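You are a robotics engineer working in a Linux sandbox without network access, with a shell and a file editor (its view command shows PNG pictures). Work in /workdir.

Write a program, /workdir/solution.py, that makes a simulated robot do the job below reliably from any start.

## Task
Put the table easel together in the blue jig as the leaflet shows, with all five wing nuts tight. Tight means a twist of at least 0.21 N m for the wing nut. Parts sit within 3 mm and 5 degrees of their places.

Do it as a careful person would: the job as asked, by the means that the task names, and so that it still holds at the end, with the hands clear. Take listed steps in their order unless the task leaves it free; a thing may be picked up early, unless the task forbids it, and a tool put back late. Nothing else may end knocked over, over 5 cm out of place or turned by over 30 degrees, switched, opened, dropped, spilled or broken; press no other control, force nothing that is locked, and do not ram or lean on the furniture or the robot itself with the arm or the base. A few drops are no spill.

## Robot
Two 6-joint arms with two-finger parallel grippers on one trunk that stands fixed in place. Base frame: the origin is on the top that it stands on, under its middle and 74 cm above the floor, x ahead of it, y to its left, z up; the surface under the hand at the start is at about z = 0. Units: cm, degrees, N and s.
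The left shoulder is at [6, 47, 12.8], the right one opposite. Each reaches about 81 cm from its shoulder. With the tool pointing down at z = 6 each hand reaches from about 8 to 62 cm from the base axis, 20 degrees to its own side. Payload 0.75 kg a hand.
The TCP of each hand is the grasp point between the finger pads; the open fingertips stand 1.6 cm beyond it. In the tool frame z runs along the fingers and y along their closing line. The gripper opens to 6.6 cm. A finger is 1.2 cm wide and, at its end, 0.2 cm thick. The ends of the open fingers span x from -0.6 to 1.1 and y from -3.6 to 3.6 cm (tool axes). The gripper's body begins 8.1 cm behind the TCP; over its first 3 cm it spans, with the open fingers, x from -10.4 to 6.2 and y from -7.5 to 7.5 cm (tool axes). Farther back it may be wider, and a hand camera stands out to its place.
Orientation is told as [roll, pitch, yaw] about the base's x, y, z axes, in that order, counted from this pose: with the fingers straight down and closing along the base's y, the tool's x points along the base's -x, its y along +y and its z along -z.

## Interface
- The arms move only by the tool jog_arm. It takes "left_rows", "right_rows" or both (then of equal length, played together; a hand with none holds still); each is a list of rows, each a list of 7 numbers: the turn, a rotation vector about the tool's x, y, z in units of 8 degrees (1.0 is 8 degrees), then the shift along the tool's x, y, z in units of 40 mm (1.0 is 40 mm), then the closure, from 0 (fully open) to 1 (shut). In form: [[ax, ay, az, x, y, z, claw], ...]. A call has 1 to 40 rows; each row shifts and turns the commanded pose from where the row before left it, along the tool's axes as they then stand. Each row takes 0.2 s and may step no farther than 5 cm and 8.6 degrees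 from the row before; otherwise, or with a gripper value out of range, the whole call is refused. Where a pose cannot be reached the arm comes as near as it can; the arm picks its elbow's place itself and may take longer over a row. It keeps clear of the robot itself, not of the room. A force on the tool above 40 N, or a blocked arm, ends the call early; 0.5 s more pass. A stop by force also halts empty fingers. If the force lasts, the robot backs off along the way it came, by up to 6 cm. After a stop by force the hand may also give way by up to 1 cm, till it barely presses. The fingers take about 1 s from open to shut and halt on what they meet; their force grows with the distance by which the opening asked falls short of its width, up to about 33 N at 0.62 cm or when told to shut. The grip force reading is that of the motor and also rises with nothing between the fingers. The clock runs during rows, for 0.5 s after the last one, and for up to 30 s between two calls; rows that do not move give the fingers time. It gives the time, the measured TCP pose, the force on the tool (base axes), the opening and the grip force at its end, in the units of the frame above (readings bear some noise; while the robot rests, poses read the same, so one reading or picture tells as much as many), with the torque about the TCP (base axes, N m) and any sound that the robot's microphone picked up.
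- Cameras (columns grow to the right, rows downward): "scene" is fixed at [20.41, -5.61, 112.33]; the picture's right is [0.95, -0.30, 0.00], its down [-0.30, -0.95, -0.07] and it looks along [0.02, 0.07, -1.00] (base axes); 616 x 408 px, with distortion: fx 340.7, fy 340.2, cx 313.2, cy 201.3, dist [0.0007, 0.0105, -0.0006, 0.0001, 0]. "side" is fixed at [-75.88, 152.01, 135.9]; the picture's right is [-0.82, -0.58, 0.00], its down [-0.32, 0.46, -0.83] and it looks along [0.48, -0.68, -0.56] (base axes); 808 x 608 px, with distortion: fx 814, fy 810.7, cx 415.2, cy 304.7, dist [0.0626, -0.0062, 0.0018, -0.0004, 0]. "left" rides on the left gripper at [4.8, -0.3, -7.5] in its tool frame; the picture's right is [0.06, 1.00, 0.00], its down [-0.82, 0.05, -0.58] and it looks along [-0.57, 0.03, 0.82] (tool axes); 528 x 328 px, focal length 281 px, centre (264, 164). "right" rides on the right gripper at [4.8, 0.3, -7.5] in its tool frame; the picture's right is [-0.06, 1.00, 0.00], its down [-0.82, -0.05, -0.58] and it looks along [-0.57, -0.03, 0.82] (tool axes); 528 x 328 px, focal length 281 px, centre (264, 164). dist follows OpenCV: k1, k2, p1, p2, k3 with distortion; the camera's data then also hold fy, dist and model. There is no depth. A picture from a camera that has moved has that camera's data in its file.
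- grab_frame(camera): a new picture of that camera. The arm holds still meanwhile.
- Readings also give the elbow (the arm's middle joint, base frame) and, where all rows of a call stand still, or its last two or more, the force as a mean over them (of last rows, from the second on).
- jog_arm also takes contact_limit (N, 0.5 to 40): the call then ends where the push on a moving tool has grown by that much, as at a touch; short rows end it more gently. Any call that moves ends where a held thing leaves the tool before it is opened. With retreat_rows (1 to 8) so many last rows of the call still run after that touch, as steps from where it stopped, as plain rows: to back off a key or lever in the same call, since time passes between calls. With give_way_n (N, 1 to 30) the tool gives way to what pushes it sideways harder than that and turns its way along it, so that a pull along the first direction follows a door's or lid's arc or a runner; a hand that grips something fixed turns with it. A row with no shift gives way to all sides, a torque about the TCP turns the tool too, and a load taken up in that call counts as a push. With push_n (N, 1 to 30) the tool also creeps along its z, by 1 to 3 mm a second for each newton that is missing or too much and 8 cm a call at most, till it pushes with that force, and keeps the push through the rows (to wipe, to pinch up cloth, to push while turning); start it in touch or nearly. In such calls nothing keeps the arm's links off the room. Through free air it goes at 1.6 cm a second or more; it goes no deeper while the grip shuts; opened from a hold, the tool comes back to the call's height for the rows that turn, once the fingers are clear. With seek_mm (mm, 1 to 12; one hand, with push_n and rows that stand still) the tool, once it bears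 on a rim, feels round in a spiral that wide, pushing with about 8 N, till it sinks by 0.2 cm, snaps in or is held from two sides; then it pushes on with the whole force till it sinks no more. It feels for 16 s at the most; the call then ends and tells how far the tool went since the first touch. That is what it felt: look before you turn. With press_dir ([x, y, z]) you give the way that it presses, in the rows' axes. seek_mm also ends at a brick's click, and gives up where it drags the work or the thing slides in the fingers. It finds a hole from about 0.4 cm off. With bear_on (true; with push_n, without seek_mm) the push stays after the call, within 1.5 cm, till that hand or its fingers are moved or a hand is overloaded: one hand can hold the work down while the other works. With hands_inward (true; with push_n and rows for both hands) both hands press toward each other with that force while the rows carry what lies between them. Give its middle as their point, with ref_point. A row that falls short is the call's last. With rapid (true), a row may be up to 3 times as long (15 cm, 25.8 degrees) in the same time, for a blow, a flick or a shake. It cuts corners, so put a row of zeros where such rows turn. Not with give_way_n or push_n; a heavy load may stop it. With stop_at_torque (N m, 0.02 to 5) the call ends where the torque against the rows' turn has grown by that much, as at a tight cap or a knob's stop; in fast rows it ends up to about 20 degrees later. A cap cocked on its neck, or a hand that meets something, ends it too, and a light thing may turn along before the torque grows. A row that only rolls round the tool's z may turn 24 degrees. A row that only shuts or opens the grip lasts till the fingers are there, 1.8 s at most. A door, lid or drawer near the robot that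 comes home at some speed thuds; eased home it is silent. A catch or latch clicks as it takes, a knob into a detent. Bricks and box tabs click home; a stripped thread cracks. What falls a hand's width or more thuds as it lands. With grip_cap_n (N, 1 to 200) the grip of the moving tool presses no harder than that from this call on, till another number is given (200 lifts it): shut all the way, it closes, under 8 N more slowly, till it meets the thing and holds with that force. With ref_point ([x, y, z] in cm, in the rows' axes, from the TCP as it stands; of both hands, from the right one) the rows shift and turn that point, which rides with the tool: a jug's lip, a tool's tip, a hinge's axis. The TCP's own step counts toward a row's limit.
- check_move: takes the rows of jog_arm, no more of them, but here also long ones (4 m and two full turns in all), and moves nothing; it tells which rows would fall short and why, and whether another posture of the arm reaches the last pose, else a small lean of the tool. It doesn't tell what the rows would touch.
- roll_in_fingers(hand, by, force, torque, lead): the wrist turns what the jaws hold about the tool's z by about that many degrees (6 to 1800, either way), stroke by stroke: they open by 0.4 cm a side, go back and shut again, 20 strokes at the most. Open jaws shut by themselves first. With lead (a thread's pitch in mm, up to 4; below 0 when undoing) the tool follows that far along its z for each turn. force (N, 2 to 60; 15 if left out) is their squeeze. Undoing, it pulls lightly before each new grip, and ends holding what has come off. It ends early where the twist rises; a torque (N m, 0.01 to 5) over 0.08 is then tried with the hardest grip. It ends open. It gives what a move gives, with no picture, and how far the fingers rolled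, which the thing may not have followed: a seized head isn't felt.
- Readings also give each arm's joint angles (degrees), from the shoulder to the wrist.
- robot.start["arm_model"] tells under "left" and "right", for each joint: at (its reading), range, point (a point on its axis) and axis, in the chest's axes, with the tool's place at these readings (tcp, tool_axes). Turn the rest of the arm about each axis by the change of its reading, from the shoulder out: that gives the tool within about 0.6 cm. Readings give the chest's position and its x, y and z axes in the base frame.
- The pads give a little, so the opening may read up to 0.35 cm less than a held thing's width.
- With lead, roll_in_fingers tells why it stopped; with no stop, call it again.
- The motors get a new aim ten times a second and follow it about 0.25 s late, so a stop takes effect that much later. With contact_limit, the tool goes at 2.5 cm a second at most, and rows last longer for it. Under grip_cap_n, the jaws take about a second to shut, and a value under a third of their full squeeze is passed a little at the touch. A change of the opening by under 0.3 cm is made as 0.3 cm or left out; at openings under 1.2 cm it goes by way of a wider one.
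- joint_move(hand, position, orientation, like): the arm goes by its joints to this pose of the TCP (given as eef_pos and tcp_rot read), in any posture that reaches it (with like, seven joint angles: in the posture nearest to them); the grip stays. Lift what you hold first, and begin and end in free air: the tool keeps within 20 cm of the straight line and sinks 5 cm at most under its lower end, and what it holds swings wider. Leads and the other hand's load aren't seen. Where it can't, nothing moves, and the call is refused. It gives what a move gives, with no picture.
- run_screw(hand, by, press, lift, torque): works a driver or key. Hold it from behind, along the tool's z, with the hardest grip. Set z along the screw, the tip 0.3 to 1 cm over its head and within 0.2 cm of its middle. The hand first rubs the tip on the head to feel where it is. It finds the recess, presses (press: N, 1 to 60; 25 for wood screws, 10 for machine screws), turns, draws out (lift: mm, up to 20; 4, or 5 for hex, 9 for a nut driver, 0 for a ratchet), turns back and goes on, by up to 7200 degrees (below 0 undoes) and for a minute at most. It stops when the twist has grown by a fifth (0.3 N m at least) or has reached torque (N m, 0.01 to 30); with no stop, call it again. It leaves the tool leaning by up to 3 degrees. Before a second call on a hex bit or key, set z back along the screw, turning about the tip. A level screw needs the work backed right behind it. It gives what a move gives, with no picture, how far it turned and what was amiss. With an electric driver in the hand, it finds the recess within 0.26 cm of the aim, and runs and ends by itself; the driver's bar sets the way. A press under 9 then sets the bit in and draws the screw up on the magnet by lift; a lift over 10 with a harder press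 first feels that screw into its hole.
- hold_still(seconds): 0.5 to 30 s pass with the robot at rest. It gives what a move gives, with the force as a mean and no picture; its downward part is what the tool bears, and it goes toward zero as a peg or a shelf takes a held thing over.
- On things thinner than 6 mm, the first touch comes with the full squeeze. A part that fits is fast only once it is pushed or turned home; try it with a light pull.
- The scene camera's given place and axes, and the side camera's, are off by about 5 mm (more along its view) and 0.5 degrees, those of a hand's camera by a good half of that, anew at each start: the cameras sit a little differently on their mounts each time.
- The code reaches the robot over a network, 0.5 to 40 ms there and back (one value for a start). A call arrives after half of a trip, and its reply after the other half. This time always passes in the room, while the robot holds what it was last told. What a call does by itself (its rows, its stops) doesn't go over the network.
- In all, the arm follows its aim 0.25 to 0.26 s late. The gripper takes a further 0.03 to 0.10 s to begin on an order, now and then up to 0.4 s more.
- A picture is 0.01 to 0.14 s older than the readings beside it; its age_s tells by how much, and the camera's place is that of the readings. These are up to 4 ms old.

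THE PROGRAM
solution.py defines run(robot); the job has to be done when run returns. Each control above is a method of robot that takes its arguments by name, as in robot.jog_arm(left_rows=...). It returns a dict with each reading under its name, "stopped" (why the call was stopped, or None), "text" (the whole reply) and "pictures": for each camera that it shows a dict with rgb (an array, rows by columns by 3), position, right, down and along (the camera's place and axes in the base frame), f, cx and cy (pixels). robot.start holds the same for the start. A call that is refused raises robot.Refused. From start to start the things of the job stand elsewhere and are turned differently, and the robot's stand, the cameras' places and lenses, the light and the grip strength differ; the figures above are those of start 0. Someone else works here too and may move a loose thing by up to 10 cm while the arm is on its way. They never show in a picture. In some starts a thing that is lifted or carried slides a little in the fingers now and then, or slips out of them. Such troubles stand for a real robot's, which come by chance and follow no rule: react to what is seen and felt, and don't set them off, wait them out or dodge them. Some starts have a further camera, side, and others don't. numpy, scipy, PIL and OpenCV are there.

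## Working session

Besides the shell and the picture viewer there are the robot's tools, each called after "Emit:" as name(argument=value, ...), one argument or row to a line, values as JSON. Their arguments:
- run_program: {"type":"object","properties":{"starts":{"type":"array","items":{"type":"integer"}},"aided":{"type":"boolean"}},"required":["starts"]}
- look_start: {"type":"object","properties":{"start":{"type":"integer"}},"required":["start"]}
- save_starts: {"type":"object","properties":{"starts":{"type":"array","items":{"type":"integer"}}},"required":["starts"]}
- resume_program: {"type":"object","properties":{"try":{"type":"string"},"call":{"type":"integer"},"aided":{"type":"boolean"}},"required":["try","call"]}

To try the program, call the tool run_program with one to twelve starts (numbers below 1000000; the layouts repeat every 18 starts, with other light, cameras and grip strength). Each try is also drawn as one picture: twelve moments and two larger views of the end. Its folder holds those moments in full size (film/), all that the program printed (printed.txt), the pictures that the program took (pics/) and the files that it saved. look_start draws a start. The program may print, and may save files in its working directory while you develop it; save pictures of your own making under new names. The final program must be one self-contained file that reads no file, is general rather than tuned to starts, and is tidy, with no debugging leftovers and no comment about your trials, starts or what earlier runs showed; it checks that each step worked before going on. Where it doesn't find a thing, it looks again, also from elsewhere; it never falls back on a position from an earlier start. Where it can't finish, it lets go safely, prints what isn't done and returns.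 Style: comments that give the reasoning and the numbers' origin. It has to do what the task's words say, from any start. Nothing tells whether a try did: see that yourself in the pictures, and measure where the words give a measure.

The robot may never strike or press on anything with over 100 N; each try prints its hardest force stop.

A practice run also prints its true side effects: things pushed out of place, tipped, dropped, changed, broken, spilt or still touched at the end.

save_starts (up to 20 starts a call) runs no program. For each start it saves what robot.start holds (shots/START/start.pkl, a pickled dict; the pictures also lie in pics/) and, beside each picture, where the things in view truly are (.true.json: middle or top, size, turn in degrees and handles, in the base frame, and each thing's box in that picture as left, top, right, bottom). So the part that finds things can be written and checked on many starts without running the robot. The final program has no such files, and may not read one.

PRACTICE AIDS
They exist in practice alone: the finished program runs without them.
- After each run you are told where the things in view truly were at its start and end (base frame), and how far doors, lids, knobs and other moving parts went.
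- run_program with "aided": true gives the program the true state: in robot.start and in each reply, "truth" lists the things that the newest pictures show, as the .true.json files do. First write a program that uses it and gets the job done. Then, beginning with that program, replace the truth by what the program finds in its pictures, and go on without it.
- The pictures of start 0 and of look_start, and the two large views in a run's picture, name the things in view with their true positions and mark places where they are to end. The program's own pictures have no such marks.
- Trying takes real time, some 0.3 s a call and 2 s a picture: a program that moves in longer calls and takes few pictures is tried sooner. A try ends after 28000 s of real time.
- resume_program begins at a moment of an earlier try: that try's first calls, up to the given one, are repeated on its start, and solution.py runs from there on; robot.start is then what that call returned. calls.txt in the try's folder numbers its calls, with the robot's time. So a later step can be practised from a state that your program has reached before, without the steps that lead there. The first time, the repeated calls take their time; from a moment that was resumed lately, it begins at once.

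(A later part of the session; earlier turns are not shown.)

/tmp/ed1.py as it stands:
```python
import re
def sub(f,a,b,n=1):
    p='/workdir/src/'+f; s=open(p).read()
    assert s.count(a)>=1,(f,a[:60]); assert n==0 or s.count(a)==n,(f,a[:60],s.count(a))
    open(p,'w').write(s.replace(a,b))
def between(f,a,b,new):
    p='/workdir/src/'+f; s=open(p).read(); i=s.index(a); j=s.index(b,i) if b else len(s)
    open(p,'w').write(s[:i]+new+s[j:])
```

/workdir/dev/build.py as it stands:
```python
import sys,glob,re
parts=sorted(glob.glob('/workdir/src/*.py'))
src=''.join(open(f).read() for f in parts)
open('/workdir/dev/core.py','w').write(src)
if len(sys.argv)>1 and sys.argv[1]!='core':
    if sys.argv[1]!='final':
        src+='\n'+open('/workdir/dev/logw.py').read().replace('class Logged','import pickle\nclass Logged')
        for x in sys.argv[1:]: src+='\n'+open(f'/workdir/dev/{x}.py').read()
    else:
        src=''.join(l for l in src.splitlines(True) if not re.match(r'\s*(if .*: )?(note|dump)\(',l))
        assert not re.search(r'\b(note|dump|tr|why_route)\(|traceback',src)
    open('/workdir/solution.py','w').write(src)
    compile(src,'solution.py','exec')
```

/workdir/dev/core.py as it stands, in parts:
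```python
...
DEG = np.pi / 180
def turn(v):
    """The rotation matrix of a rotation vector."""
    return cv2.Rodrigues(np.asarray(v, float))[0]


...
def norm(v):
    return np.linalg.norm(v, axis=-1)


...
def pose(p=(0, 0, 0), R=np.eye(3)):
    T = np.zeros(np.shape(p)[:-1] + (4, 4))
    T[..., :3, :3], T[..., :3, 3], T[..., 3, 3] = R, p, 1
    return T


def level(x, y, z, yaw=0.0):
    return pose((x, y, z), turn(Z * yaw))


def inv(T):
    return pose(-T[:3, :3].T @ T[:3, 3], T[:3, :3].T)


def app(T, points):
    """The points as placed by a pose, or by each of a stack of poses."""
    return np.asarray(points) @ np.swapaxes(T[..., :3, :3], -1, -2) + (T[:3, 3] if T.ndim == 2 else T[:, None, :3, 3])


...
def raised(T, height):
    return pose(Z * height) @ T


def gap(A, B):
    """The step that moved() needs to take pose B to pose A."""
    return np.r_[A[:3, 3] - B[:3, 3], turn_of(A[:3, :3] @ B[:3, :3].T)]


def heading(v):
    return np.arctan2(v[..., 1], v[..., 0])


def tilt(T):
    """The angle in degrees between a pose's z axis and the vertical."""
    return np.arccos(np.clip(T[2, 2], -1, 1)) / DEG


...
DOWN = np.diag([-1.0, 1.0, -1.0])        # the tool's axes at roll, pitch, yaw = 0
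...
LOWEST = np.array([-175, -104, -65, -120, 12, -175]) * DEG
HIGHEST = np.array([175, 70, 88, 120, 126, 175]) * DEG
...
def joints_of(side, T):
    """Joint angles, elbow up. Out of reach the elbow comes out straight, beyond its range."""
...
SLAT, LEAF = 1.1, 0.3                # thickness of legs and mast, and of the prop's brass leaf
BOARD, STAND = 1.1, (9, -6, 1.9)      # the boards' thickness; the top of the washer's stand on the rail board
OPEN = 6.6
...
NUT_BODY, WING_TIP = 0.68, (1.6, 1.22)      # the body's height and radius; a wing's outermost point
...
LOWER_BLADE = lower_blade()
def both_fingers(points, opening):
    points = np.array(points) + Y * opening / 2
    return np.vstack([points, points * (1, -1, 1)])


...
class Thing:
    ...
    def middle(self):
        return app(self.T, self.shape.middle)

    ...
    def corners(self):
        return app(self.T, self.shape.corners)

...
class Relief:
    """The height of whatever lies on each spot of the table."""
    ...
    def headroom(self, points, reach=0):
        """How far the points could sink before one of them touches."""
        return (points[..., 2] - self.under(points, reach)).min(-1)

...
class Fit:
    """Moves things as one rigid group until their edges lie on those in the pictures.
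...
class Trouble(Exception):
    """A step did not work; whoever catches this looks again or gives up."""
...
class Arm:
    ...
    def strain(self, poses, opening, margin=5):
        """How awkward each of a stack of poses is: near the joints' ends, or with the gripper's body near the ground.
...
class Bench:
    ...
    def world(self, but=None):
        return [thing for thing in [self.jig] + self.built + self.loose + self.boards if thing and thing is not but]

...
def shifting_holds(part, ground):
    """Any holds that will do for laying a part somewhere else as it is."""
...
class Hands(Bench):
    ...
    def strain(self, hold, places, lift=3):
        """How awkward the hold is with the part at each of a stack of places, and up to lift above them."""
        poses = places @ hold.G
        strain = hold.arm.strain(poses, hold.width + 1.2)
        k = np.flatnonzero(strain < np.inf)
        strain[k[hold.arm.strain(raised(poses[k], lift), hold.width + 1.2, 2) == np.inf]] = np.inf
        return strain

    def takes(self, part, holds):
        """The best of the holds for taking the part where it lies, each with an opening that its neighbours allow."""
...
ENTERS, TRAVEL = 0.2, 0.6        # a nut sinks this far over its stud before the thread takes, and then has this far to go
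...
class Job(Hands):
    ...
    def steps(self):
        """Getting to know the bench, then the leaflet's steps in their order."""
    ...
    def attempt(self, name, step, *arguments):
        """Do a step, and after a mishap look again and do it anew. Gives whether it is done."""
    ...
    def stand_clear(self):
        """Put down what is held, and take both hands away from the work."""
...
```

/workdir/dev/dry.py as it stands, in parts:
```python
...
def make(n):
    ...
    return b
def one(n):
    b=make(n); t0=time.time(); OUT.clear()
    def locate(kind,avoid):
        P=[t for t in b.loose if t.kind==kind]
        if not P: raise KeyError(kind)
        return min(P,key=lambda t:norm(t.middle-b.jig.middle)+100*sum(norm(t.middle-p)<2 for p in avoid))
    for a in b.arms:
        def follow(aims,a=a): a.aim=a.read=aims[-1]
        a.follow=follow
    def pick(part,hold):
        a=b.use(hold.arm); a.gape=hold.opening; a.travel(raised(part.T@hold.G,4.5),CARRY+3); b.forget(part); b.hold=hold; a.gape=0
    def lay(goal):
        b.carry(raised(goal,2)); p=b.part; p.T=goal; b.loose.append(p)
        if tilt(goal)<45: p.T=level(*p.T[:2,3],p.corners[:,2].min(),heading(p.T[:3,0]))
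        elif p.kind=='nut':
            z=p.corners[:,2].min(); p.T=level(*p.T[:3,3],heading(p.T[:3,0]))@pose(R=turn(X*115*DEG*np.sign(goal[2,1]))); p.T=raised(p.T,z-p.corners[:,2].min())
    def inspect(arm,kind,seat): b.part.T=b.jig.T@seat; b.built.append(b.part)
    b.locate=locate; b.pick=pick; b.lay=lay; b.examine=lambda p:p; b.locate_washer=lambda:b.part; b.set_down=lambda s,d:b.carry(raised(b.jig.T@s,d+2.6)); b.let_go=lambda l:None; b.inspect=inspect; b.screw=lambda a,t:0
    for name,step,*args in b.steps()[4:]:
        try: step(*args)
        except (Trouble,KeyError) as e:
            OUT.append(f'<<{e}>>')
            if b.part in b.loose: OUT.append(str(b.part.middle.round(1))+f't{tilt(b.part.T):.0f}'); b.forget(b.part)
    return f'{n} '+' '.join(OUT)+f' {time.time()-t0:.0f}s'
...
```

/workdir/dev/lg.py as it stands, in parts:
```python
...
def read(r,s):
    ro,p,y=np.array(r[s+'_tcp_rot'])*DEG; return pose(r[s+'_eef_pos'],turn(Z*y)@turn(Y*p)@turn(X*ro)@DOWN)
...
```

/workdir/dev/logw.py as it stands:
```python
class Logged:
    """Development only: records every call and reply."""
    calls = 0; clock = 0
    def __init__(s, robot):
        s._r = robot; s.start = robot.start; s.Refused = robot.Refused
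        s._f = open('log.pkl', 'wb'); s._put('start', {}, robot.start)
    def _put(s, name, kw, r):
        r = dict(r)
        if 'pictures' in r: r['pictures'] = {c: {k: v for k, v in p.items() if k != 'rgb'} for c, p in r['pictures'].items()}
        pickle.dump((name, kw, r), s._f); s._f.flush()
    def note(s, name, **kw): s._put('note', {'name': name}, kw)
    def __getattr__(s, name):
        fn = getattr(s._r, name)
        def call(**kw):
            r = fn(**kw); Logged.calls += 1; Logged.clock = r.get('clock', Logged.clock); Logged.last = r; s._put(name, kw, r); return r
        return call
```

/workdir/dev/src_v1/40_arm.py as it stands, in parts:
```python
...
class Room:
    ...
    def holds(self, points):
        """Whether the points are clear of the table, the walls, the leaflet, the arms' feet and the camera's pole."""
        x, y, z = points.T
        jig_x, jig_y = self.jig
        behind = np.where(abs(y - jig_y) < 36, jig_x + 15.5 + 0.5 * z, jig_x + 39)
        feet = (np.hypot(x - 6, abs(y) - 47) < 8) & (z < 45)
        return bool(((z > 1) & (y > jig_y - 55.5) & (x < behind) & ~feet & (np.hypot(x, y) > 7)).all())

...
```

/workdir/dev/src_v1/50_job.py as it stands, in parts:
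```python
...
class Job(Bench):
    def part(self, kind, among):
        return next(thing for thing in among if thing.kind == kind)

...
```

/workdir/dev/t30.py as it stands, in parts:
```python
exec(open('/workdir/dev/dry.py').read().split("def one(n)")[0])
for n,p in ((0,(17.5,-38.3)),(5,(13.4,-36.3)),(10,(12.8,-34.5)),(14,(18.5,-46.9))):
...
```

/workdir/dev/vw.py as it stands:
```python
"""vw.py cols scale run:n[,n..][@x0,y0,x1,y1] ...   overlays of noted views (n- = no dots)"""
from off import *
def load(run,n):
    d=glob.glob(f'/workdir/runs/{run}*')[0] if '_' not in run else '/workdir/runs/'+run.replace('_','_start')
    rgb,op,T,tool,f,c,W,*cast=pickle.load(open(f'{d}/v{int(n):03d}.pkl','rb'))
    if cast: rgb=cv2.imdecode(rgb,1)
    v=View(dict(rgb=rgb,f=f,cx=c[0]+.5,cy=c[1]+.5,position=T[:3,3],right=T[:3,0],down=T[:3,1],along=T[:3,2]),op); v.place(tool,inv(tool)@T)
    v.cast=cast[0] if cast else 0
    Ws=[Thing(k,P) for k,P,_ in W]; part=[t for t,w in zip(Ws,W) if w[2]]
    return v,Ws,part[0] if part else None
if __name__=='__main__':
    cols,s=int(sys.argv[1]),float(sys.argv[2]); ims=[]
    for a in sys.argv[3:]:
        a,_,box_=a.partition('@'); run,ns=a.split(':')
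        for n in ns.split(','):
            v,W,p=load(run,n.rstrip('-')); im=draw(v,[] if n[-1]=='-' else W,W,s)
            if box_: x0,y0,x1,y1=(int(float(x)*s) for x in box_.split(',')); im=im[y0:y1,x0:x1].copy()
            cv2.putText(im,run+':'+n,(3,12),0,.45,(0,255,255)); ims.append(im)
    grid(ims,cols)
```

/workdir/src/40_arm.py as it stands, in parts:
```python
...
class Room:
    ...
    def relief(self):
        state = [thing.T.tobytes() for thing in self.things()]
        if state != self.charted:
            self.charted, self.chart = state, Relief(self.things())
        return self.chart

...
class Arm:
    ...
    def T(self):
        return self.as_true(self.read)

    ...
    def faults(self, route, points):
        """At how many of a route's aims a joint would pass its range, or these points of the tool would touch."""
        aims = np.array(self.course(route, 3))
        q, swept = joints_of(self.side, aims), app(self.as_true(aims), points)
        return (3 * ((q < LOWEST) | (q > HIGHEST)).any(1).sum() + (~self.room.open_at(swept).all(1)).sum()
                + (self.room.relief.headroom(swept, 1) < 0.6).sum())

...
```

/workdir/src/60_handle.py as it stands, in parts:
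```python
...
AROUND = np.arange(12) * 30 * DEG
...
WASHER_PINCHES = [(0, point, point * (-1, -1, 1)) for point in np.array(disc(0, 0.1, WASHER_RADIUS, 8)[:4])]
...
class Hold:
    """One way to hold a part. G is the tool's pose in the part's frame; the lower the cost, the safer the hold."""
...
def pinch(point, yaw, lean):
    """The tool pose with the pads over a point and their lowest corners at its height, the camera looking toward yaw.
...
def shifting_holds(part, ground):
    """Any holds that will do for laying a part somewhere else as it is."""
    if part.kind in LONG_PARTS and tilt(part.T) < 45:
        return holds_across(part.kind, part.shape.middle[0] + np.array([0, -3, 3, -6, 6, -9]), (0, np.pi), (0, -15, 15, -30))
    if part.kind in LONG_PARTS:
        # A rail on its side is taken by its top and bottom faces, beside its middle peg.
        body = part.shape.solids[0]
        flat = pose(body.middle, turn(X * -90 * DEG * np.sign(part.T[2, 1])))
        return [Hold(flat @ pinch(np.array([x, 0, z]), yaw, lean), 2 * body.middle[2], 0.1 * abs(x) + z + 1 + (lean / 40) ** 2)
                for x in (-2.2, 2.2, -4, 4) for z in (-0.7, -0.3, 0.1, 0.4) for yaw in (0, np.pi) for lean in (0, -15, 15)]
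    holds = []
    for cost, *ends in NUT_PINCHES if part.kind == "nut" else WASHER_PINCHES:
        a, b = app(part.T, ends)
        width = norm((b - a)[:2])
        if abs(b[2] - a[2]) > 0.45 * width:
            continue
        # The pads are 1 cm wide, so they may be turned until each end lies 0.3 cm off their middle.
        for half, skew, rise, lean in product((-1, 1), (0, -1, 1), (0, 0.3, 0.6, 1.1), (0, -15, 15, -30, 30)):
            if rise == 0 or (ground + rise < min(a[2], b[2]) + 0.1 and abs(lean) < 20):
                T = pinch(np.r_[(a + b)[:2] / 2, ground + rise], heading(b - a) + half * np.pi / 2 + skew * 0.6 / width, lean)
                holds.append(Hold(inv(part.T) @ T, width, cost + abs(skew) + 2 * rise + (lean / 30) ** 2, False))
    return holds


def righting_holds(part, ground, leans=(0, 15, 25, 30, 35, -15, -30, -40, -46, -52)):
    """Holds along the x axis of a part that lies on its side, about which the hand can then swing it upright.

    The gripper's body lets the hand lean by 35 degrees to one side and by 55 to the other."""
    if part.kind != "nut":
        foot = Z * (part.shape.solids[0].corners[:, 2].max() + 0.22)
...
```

```bash
cd /workdir; cat > /tmp/e4.py <<'E'
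exec(open('/tmp/ed1.py').read())
f='60_handle.py'
sub(f,'''        for half, skew, rise, lean in product((-1, 1), (0, -1, 1), (0, 0.3, 0.6, 1.1), (0, -15, 15, -30, 30)):''','''        for half, skew, rise, lean in product((-1, 1), (0, -1, 1), (0, 0.3, 0.6, 1.1), (0, -15, 15, 22, -30, 30)):''')
sub(f,'''abs(skew) + 2 * rise + (lean / 30) ** 2, False))
''','''abs(skew) + 2 * rise + (lean / 30) ** 2, False))
    # The last resort, close to an arm's foot or a wall, is to catch any end of it; that at least turns it.
    for yaw, off, lean in product(np.arange(36) * 10 * DEG, (0, 0.4, 0.8, 1.2), (0, 12, 22, 32, -20, -40)):
        along, line = turn(Z * yaw)[:, :2].T
        spread = (part.corners - part.middle) @ line
        point = part.middle + line * (spread.max() + spread.min()) / 2 + along * off * (1 if lean > 0 else -1)
        if abs(line @ part.T[:3, 2]) < 0.8 or abs((point - part.middle) @ part.T[:3, 0]) > 0.7:
            holds.append(Hold(inv(part.T) @ pinch(np.r_[point[:2], ground], yaw, lean), np.ptp(spread), 7 + 3 * off, False))
''')
sub('40_arm.py','(self.room.relief.headroom(swept, 1) < 0.6).sum())','(self.room.relief.headroom(swept, 1) < 1.2).sum())')
E
python /tmp/e4.py; python dev/build.py d e7; time python dev/dry.py 0 5 10 14 | sed 's/^\([0-9]*\) .*was:/\1 was:/' | cut -c1-520
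```

```text
0 was:r0.1/0 (r2.4 w3.2 30>53 r32@38,-28) nut:r0.0/0 (r3.2 w3.2 30>54 r39@38,-32) nut:r0.0/0 (r9.9 w3.1 12>12 r115@30,-30) (r2.4 w3.2 30>53 r32@34,-30) nut:r0.3/4 (r2.4 w3.2 0>0 r64@34,-42) (r0.2 w3.2 0>0 r115@34,-38) (r2.3 w3.2 30>53 r32@36,-34) nut:r0.3/4 (r2.5 w3.2 0>0 r74@34,-42) (r0.2 w3.2 0>0 r115@34,-38) (r2.3 w3.2 30>53 r32@36,-34) (r2.8 w1.4 0>0 r0@8,-8) nut:l0.0/0 8s
5 was:r0.1/0 (r2.5 w3.2 30>53 r32@32,-36) nut:r0.0/0 (r7.5 w2.7 22>22 r115@26,-26) (r2.3 w3.2 30>53 r32@30,-26) nut:r0.0/0 (r2.0 w3.2 35>55 r25@36,-32) nut:r0.3/4 (r0.3 w3.2 0>0 r115@32,-42) (r0.2 w3.2 0>0 r115@34,-36) (r2.3 w3.2 30>53 r32@36,-32) nut:r0.3/4 (r0.3 w3.2 0>0 r115@38,-34) (r2.3 w3.2 30>53 r32@36,-30) (r2.8 w1.4 0>0 r0@8,-8) nut:l0.0/0 8s
10 was:r0.0/0 (r0.3 w3.2 0>0 r115@30,-32) (r2.3 w3.2 30>53 r32@34,-32) nut:r0.0/0 <<no hand can take the nut as it lies>> [ 12.8 -34.5   0.9]t0 (r2.4 w3.2 30>53 r32@32,-38) nut:r0.0/0 (r2.4 w3.2 30>53 r32@34,-38) nut:r0.0/0 (r2.6 w3.2 30>53 r32@34,-38) nut:r0.0/0 4s
14 was:r0.0/0 (r0.4 w3.2 0>0 r0@30,-32) nut:r0.0/0 (r0.8 w3.2 15>15 r115@8,-26) (r0.7 w3.2 0>0 r115@30,-32) (r2.3 w3.2 30>53 r32@34,-32) nut:r0.0/0 (r7.5 w2.8 22>22 r115@34,-38) (r2.3 w3.2 30>53 r32@34,-34) nut:r0.0/0 (r0.4 w3.2 0>0 r115@34,-38) (r2.3 w3.2 30>53 r32@34,-34) nut:r0.0/0 (r3.7 w3.2 25>54 r39@34,-36) nut:r0.0/0 7s
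real	0m15.673s
user	0m26.228s
sys	0m0.470s
```

```bash
cd /workdir; cat > dev/t31.py <<'E'
exec(open('/workdir/dev/dry.py').read().split("def one(n)")[0])
for n,p in ((10,(12.8,-34.5)),(0,(17.5,-38.3))):
    b=make(n); part=min([t for t in b.loose if t.kind=='nut'],key=lambda t:norm(t.middle[:2]-p)); a=b.right
    print([(t.kind,t.middle.round(1)) for t in b.world(part) if norm(t.middle-part.middle)<(9 if t.kind=='nut' else 22)])
    b.loose=[t for t in b.loose if t.kind=='nut']
    H=shifting_holds(part,0); rel=Relief(b.world(part)); own=b.takes(part,[replace(h,arm=a) for h in H]); print(len(H),len(own))
    ok=[h for h in H if b.strain(replace(h,arm=a),part.T[None])[0]<np.inf]
    print([(round(h.cost,1),round(h.width,1),round(float(rel.headroom(app(part.T@h.G,both_fingers(LOWER_BLADE,h.width+.8)))),2)) for h in ok][:20])
E
python dev/t31.py
```

```text
[('ledge', array([ 31.4, -25.9,   2.7])), ('head rail', array([ 28. , -36.3,   3. ])), ('nut', array([ 19.3, -31.8,   1.7])), ('rail board', array([ 28. , -39.1,   1. ]))]
1008 0
[(0.2, np.float64(1.4), -1.15), (0.5, np.float64(1.4), -1.15), (1.0, np.float64(1.4), -1.15), (0.8, np.float64(1.4), -0.85), (1.2, np.float64(1.4), -1.15), (1.5, np.float64(1.4), -1.15), (2.0, np.float64(1.4), -0.81), (1.9, np.float64(1.4), -0.85), (1.2, np.float64(1.4), -1.15), (1.5, np.float64(1.4), -1.15), (2.0, np.float64(1.4), -1.15), (1.9, np.float64(1.4), -0.85), (10.6, np.float64(3.0), -1.15), (7, np.float64(2.7), -0.83), (8.2, np.float64(2.7), -1.15), (9.4, np.float64(2.7), -1.15), (10.6, np.float64(2.7), -1.15), (10.6, np.float64(2.7), -1.15), (7, np.float64(2.4), -0.76), (7, np.float64(2.4), -0.83)]
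[('ledge', array([ 27. , -21.9,   3.7])), ('head rail', array([ 33. , -31.3,   3. ])), ('rail board', array([ 33. , -34.1,   1. ]))]
942 6
[(2.2, np.float64(2.7), -0.72), (2.5, np.float64(2.7), -0.76), (3.0, np.float64(2.7), -0.81), (3.2, np.float64(2.7), -0.29), (3.5, np.float64(2.7), -0.37), (4.0, np.float64(2.7), -0.47), (3.2, np.float64(2.7), -1.15), (3.5, np.float64(2.7), -1.15), (4.0, np.float64(2.7), -1.15), (6.0, np.float64(1.8), -1.15), (4.2, np.float64(1.8), -1.15), (4.5, np.float64(1.8), -1.15), (5.0, np.float64(1.8), -1.15), (5.2, np.float64(1.8), -0.72), (5.5, np.float64(1.8), -0.76), (6.0, np.float64(1.8), -0.81), (5.2, np.float64(1.8), -1.15), (5.5, np.float64(1.8), -1.15), (6.0, np.float64(1.8), -1.15), (8.2, np.float64(3.2), 0.0)]
```

```bash
cd /workdir; cat > /tmp/e5.py <<'E'
exec(open('/tmp/ed1.py').read())
f='60_handle.py'
between(f,'# Pairs of points between','WASHER_PINCHES =','''# Pairs of points between which a small part can be pinched, with their costs. A nut goes best by its body or its wing
# tips, else by one wing, or from a wing's top to the body's foot; a finger between both wings would get wedged there.
NUT_PINCHES = [(0, (0, -NUT_BODY, 0.4), (0, NUT_BODY, 0.4)), (0, (-WING_TIP[0], 0, WING_TIP[1]), (WING_TIP[0], 0, WING_TIP[1]))]
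NUT_PINCHES += [(cost, np.multiply(a, (s, 1, 1)), np.multiply(b, (s, 1, 1))) for s in (1, -1) for cost, a, b in (
    (2, (1.15, -0.12, 1.3), (1.15, 0.12, 1.3)), (2, (1.48, 0, 1.75), (-NUT_BODY, 0, 0)), (4, (1.2, 0, 1.75), (0.3, 0, 0)))]
''')
between(f,'''    holds = []
    for cost, *ends in''','def righting_holds','''    holds, rises = [], (0, 0.3, 0.6, BOARD)      # beside a board, one finger may have to stay above it
    for cost, *ends in NUT_PINCHES if part.kind == "nut" else WASHER_PINCHES:
        a, b = app(part.T, ends)
        width = norm((b - a)[:2])
        # The pads are 1 cm wide, so they may be turned until each end lies 0.3 cm off their middle.
        for half, skew, rise, lean in product((-1, 1), (0, -1, 1), rises, (0, -15, 15, 22, -30, 30)):
            if abs(b[2] - a[2]) < 0.45 * width and (rise == 0 or ground + rise < min(a[2], b[2]) + 0.1):
                yaw = heading(b - a) + half * np.pi / 2 + skew * min(0.6 / width, 25 * DEG)
                T = pinch(np.r_[(a + b)[:2] / 2, ground + rise], yaw, lean)
                holds.append(Hold(inv(part.T) @ T, width, cost + abs(skew) + 2 * rise + (lean / 30) ** 2, False))
    # The last resort, close to an arm's foot or a wall, is to catch any end of it; that at least turns it.
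    for yaw, off in product(np.arange(36) * 10 * DEG, (0, 0.4, 0.8, 1.2)):
        along, line = turn(Z * yaw)[:, :2].T
        spread = (part.corners - part.middle) @ line
        for rise, lean in product(rises[::3], (12, 22, 32, -20, -40)):
            point = part.middle + line * (spread.max() + spread.min()) / 2 + along * off * np.sign(lean)
            wedged = abs(line @ part.T[:3, 2]) > 0.8 and abs((point - part.middle) @ part.T[:3, 0]) < 0.7
            if not wedged and ground + rise < part.corners[:, 2].max() - 0.25:
                T = pinch(np.r_[point[:2], ground + rise], yaw, lean)
                holds.append(Hold(inv(part.T) @ T, np.ptp(spread), 7 + 3 * off + 2 * rise, False))
    return holds


''')
E
python /tmp/e5.py; python dev/build.py d e7; time python dev/dry.py 0 5 10 14 | sed 's/^\([0-9]*\) .*was:/\1 was:/' | cut -c1-260
cat > dev/t32.py <<'E'
from vw import *
import time,re
def best(views,W,kind,seat):
    starts=[level(0,0,z,yaw) for z in (0,TRAVEL/2,TRAVEL) for yaw in AROUND/2]
    parts=[Thing(kind,seat@s) for s in starts]; t0=time.time()
    sc=[Fit([(v,p) for v in views],W,(0.06,0.06,0.2,2,2,10),(6,4,3,2,2)).score for p in parts]; p=parts[np.argmax(sc)]
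    return round(max(sc),2),gap(p.T,seat)[:3].round(2),round(time.time()-t0,1)
for run,a,b in (('027_0',81,80),('027_0',94,93),('027_14',101,100),('027_14',120,119)):
    v,W,p=load(run,a); v2,_,_=load(run,b); W=[t for t in W if t is not p]; print(run,a,best([v,v2],W,'nut',level(*p.T[:3,3])))
for run,a,b in (('027_0',70,69),('027_14',69,68)):
    v,W,p=load(run,a); v2,_,_=load(run,b); print(run,'bare',best([v,v2],W,'nut',level(*p.T[:3,3]+Z*.3)))
for run,a,b in (('027_0',61,60),('027_14',62,61)):
    v,W,p=load(run,a); v2,_,_=load(run,b); m=[t for t in W if t.kind=='mast'][0]; p.T=raised(m.T,SLAT); f=Fit([(v,p),(v2,p)],W,(0.2,0.2,0.3,1,2,1),(10,6,4,3,2,2)); g=gap(p.T,raised(m.T,SLAT)); print('prop',f.score,g[:3].round(2),(g[3:]/DEG).round(2))
E
cd dev; python t32.py
```

```text
0 was:r0.1/0 (r2.4 w3.2 30>53 r32@38,-28) nut:r0.0/0 (r3.2 w3.2 30>54 r39@38,-32) nut:r0.0/0 (r9.6 w3.1 12>12 r115@30,-30) (r2.4 w3.2 30>53 r32@34,-30) nut:r0.3/4 (r2.4 w3.2 0>0 r64@34,-42) (r0.2 w3.2 0>0 r115@34,-38) (r2.3 w3.2 30>53 r32@36,-34) nut:r0.3/4 (r
5 was:r0.1/0 (r2.5 w3.2 30>53 r32@32,-36) nut:r0.0/0 (r7.5 w2.7 22>22 r115@26,-26) (r2.3 w3.2 30>53 r32@30,-26) nut:r0.0/0 (r2.0 w3.2 35>55 r25@36,-32) nut:r0.3/4 (r0.3 w3.2 0>0 r115@32,-42) (r0.2 w3.2 0>0 r115@34,-36) (r2.3 w3.2 30>53 r32@36,-32) nut:r0.3/4 (
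10 was:r0.0/0 (r0.3 w3.2 0>0 r115@30,-32) (r2.3 w3.2 30>53 r32@34,-32) nut:r0.0/0 (r4.3 w0.2 15>15 r0@30,-32) nut:r0.0/0 (r2.4 w3.2 30>53 r32@32,-38) nut:r0.0/0 (r2.4 w3.2 30>53 r32@34,-38) nut:r0.0/0 (r2.6 w3.2 30>53 r32@34,-38) nut:r0.0/0 4s
14 was:r0.0/0 (r0.4 w3.2 0>0 r0@30,-32) nut:r0.0/0 (r0.8 w3.2 15>15 r115@8,-26) (r0.7 w3.2 0>0 r115@30,-32) (r2.3 w3.2 30>53 r32@34,-32) nut:r0.0/0 (r7.5 w2.8 22>22 r115@34,-38) (r2.3 w3.2 30>53 r32@34,-34) nut:r0.0/0 (r0.4 w3.2 0>0 r115@34,-38) (r2.3 w3.2 30>
027_0 81 (np.float64(0.87), array([ 0., -0., -0.]), 0.4)
027_0 94 (np.float64(0.81), array([-0.01, -0.01,  0.04]), 0.4)
027_14 101 (np.float64(0.78), array([-0.01, -0.  ,  0.02]), 0.4)
027_14 120 (np.float64(0.84), array([-0.01, -0.01,  0.04]), 0.4)
027_0 bare (np.float64(0.21), array([-0.01, -0.01,  0.08]), 0.5)
027_14 bare (np.float64(0.21), array([-0.01, -0.03,  0.11]), 0.5)
prop 0.9251700680272109 [ 0.06 -0.04  0.05] [-0.36 -0.03 -0.11]
prop 0.9637681159420289 [0.05 0.07 0.06] [-0.27 -0.54  0.55]
real	0m16.208s
user	0m26.705s
sys	0m0.460s
```

```bash
cd /workdir; cat > dev/fake.py <<'E'
"""smoke test of the motion code with an ideal robot"""
exec(open('/workdir/dev/dry.py').read().split("def one(n)")[0])
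from scipy.spatial.transform import Rotation as Ro
def note(what,part=None,view=None,fit=None,**kw):
    if what in('TROUBLE','tight','route'): print('  ',what,kw)
def dump(*a): return ''
Logged.last={}
class Fake:
    class Refused(Exception): pass
    def __init__(s,b): s.b=b; s.T={a.side:a.read for a in b.arms}; s.op={a.side:6.6 for a in b.arms}; s.n=0; s.clock=0; s.calls=0
    def jog_arm(s,**kw):
        r=dict(stopped=None,text=''); M=0; s.calls+=1
        for side in s.T:
            for row in kw.get(side+'_rows',[]):
                v=np.array(row); assert norm(v[3:6])*4<=5 and (norm(v[:3])*8<=8.6 or (not v[[0,1,3,4,5]].any() and abs(v[2])*8<=24)) and 0<=v[6]<=1,row
                s.T[side]=s.T[side]@pose(v[3:6]*4,turn(v[:3]*8*DEG)); s.op[side]=OPEN*(1-v[6]); s.clock+=.2
                q=joints_of(side,s.T[side])
                if ((q<LOWEST)|(q>HIGHEST)).any(): print('range',q/DEG)
            if 'stop_at_torque' in kw: s.n+=.5
            y,p,ro=Ro.from_matrix(s.T[side][:3,:3]@DOWN.T).as_euler('ZYX',degrees=True)
            r.update({side+'_tcp_rot':[ro,p,y],side+'_eef_pos':s.T[side][:3,3],side+'_opening':max(s.op[side],s.w),side+'_force':[0,0,0],side+'_ft_torque':[0,0,.5*(s.n>12)]})
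        s.clock+=.5; return r
for n in map(int,sys.argv[1:]):
    b=make(n); F=Fake(b); F.w=0
    for a in b.arms: a.robot=F; a.see=lambda:None
    b.locate=lambda kind,avoid:min([t for t in b.loose if t.kind==kind],key=lambda t:norm(t.middle-b.jig.middle))
    b.refit=lambda v,p:True; b.feel_hold=lambda v:None; b.sight_jig=lambda *a,**k:np.eye(4); b.review=lambda *a:None; b.round_view=lambda p:()
    def examine(p):
        if tilt(p.T)>45: z=p.corners[:,2].min(); p.T=level(*p.T[:3,3],heading(p.T[:3,0]))@pose(R=turn(X*115*DEG*np.sign(p.T[2,1]))); p.T=raised(p.T,z-p.corners[:,2].min())
        return p
    b.examine=examine; b.measure=lambda arm,kind,seat:Thing(kind,b.jig.T@seat)
    pick=b.pick
    def pk(part,hold): F.w=hold.width-.1; F.n=0; pick(part,hold)
    b.pick=pk; old=b.stroke; c=[0]
    def stroke(*a,**k):
        c[0]+=1
        if c[0] in(4,64): raise Trouble('practice')
        return old(*a,**k)
    b.stroke=stroke; sd=b.set_down; d=[0]
    def set_down(*a):
        d[0]+=1; sd(*a)
        if d[0]==3: raise Trouble('practice 2')
    b.set_down=set_down
    for st in b.steps()[4:]: print(n,st[0],b.attempt(*st),round(F.clock),F.calls)
    b.stand_clear()
E
python dev/fake.py 2 | cut -c1-200
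```

```text
2 the ledge True 50 45
2 the head rail True 98 88
   TROUBLE {'step': 'the right leg', 'why': 'practice 2'}
Trouble with the right leg: practice 2.
2 the right leg True 263 237
2 the left leg True 316 286
2 the mast True 367 336
2 the prop True 414 381
2 the washer True 466 424
   TROUBLE {'step': "the ledge's right nut", 'why': 'practice'}
Trouble with the ledge's right nut: practice.
   tight {'k': 7, 'M': np.float64(0.5), 'off': array([-0.,  0., -0.]), 'op': np.float64(1.5)}
2 the ledge's right nut True 691 588
   tight {'k': 11, 'M': np.float64(0.5), 'off': array([-0.,  0., -0.]), 'op': np.float64(1.5)}
2 the head rail's right nut True 854 696
   tight {'k': 11, 'M': np.float64(0.5), 'off': array([ 0.,  0., -0.]), 'op': np.float64(1.5)}
2 the middle nut True 1067 838
   tight {'k': 11, 'M': np.float64(0.49999999999999994), 'off': array([-0.,  0., -0.]), 'op': np.float64(1.5)}
2 the ledge's left nut True 1232 941
   TROUBLE {'step': "the head rail's left nut", 'why': 'practice'}
Trouble with the head rail's left nut: practice.
   tight {'k': 0, 'M': np.float64(0.4924038853747897), 'off': array([-0.01,  0.  , -0.15]), 'op': np.float64(1.5)}
2 the head rail's left nut True 1418 1070
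```

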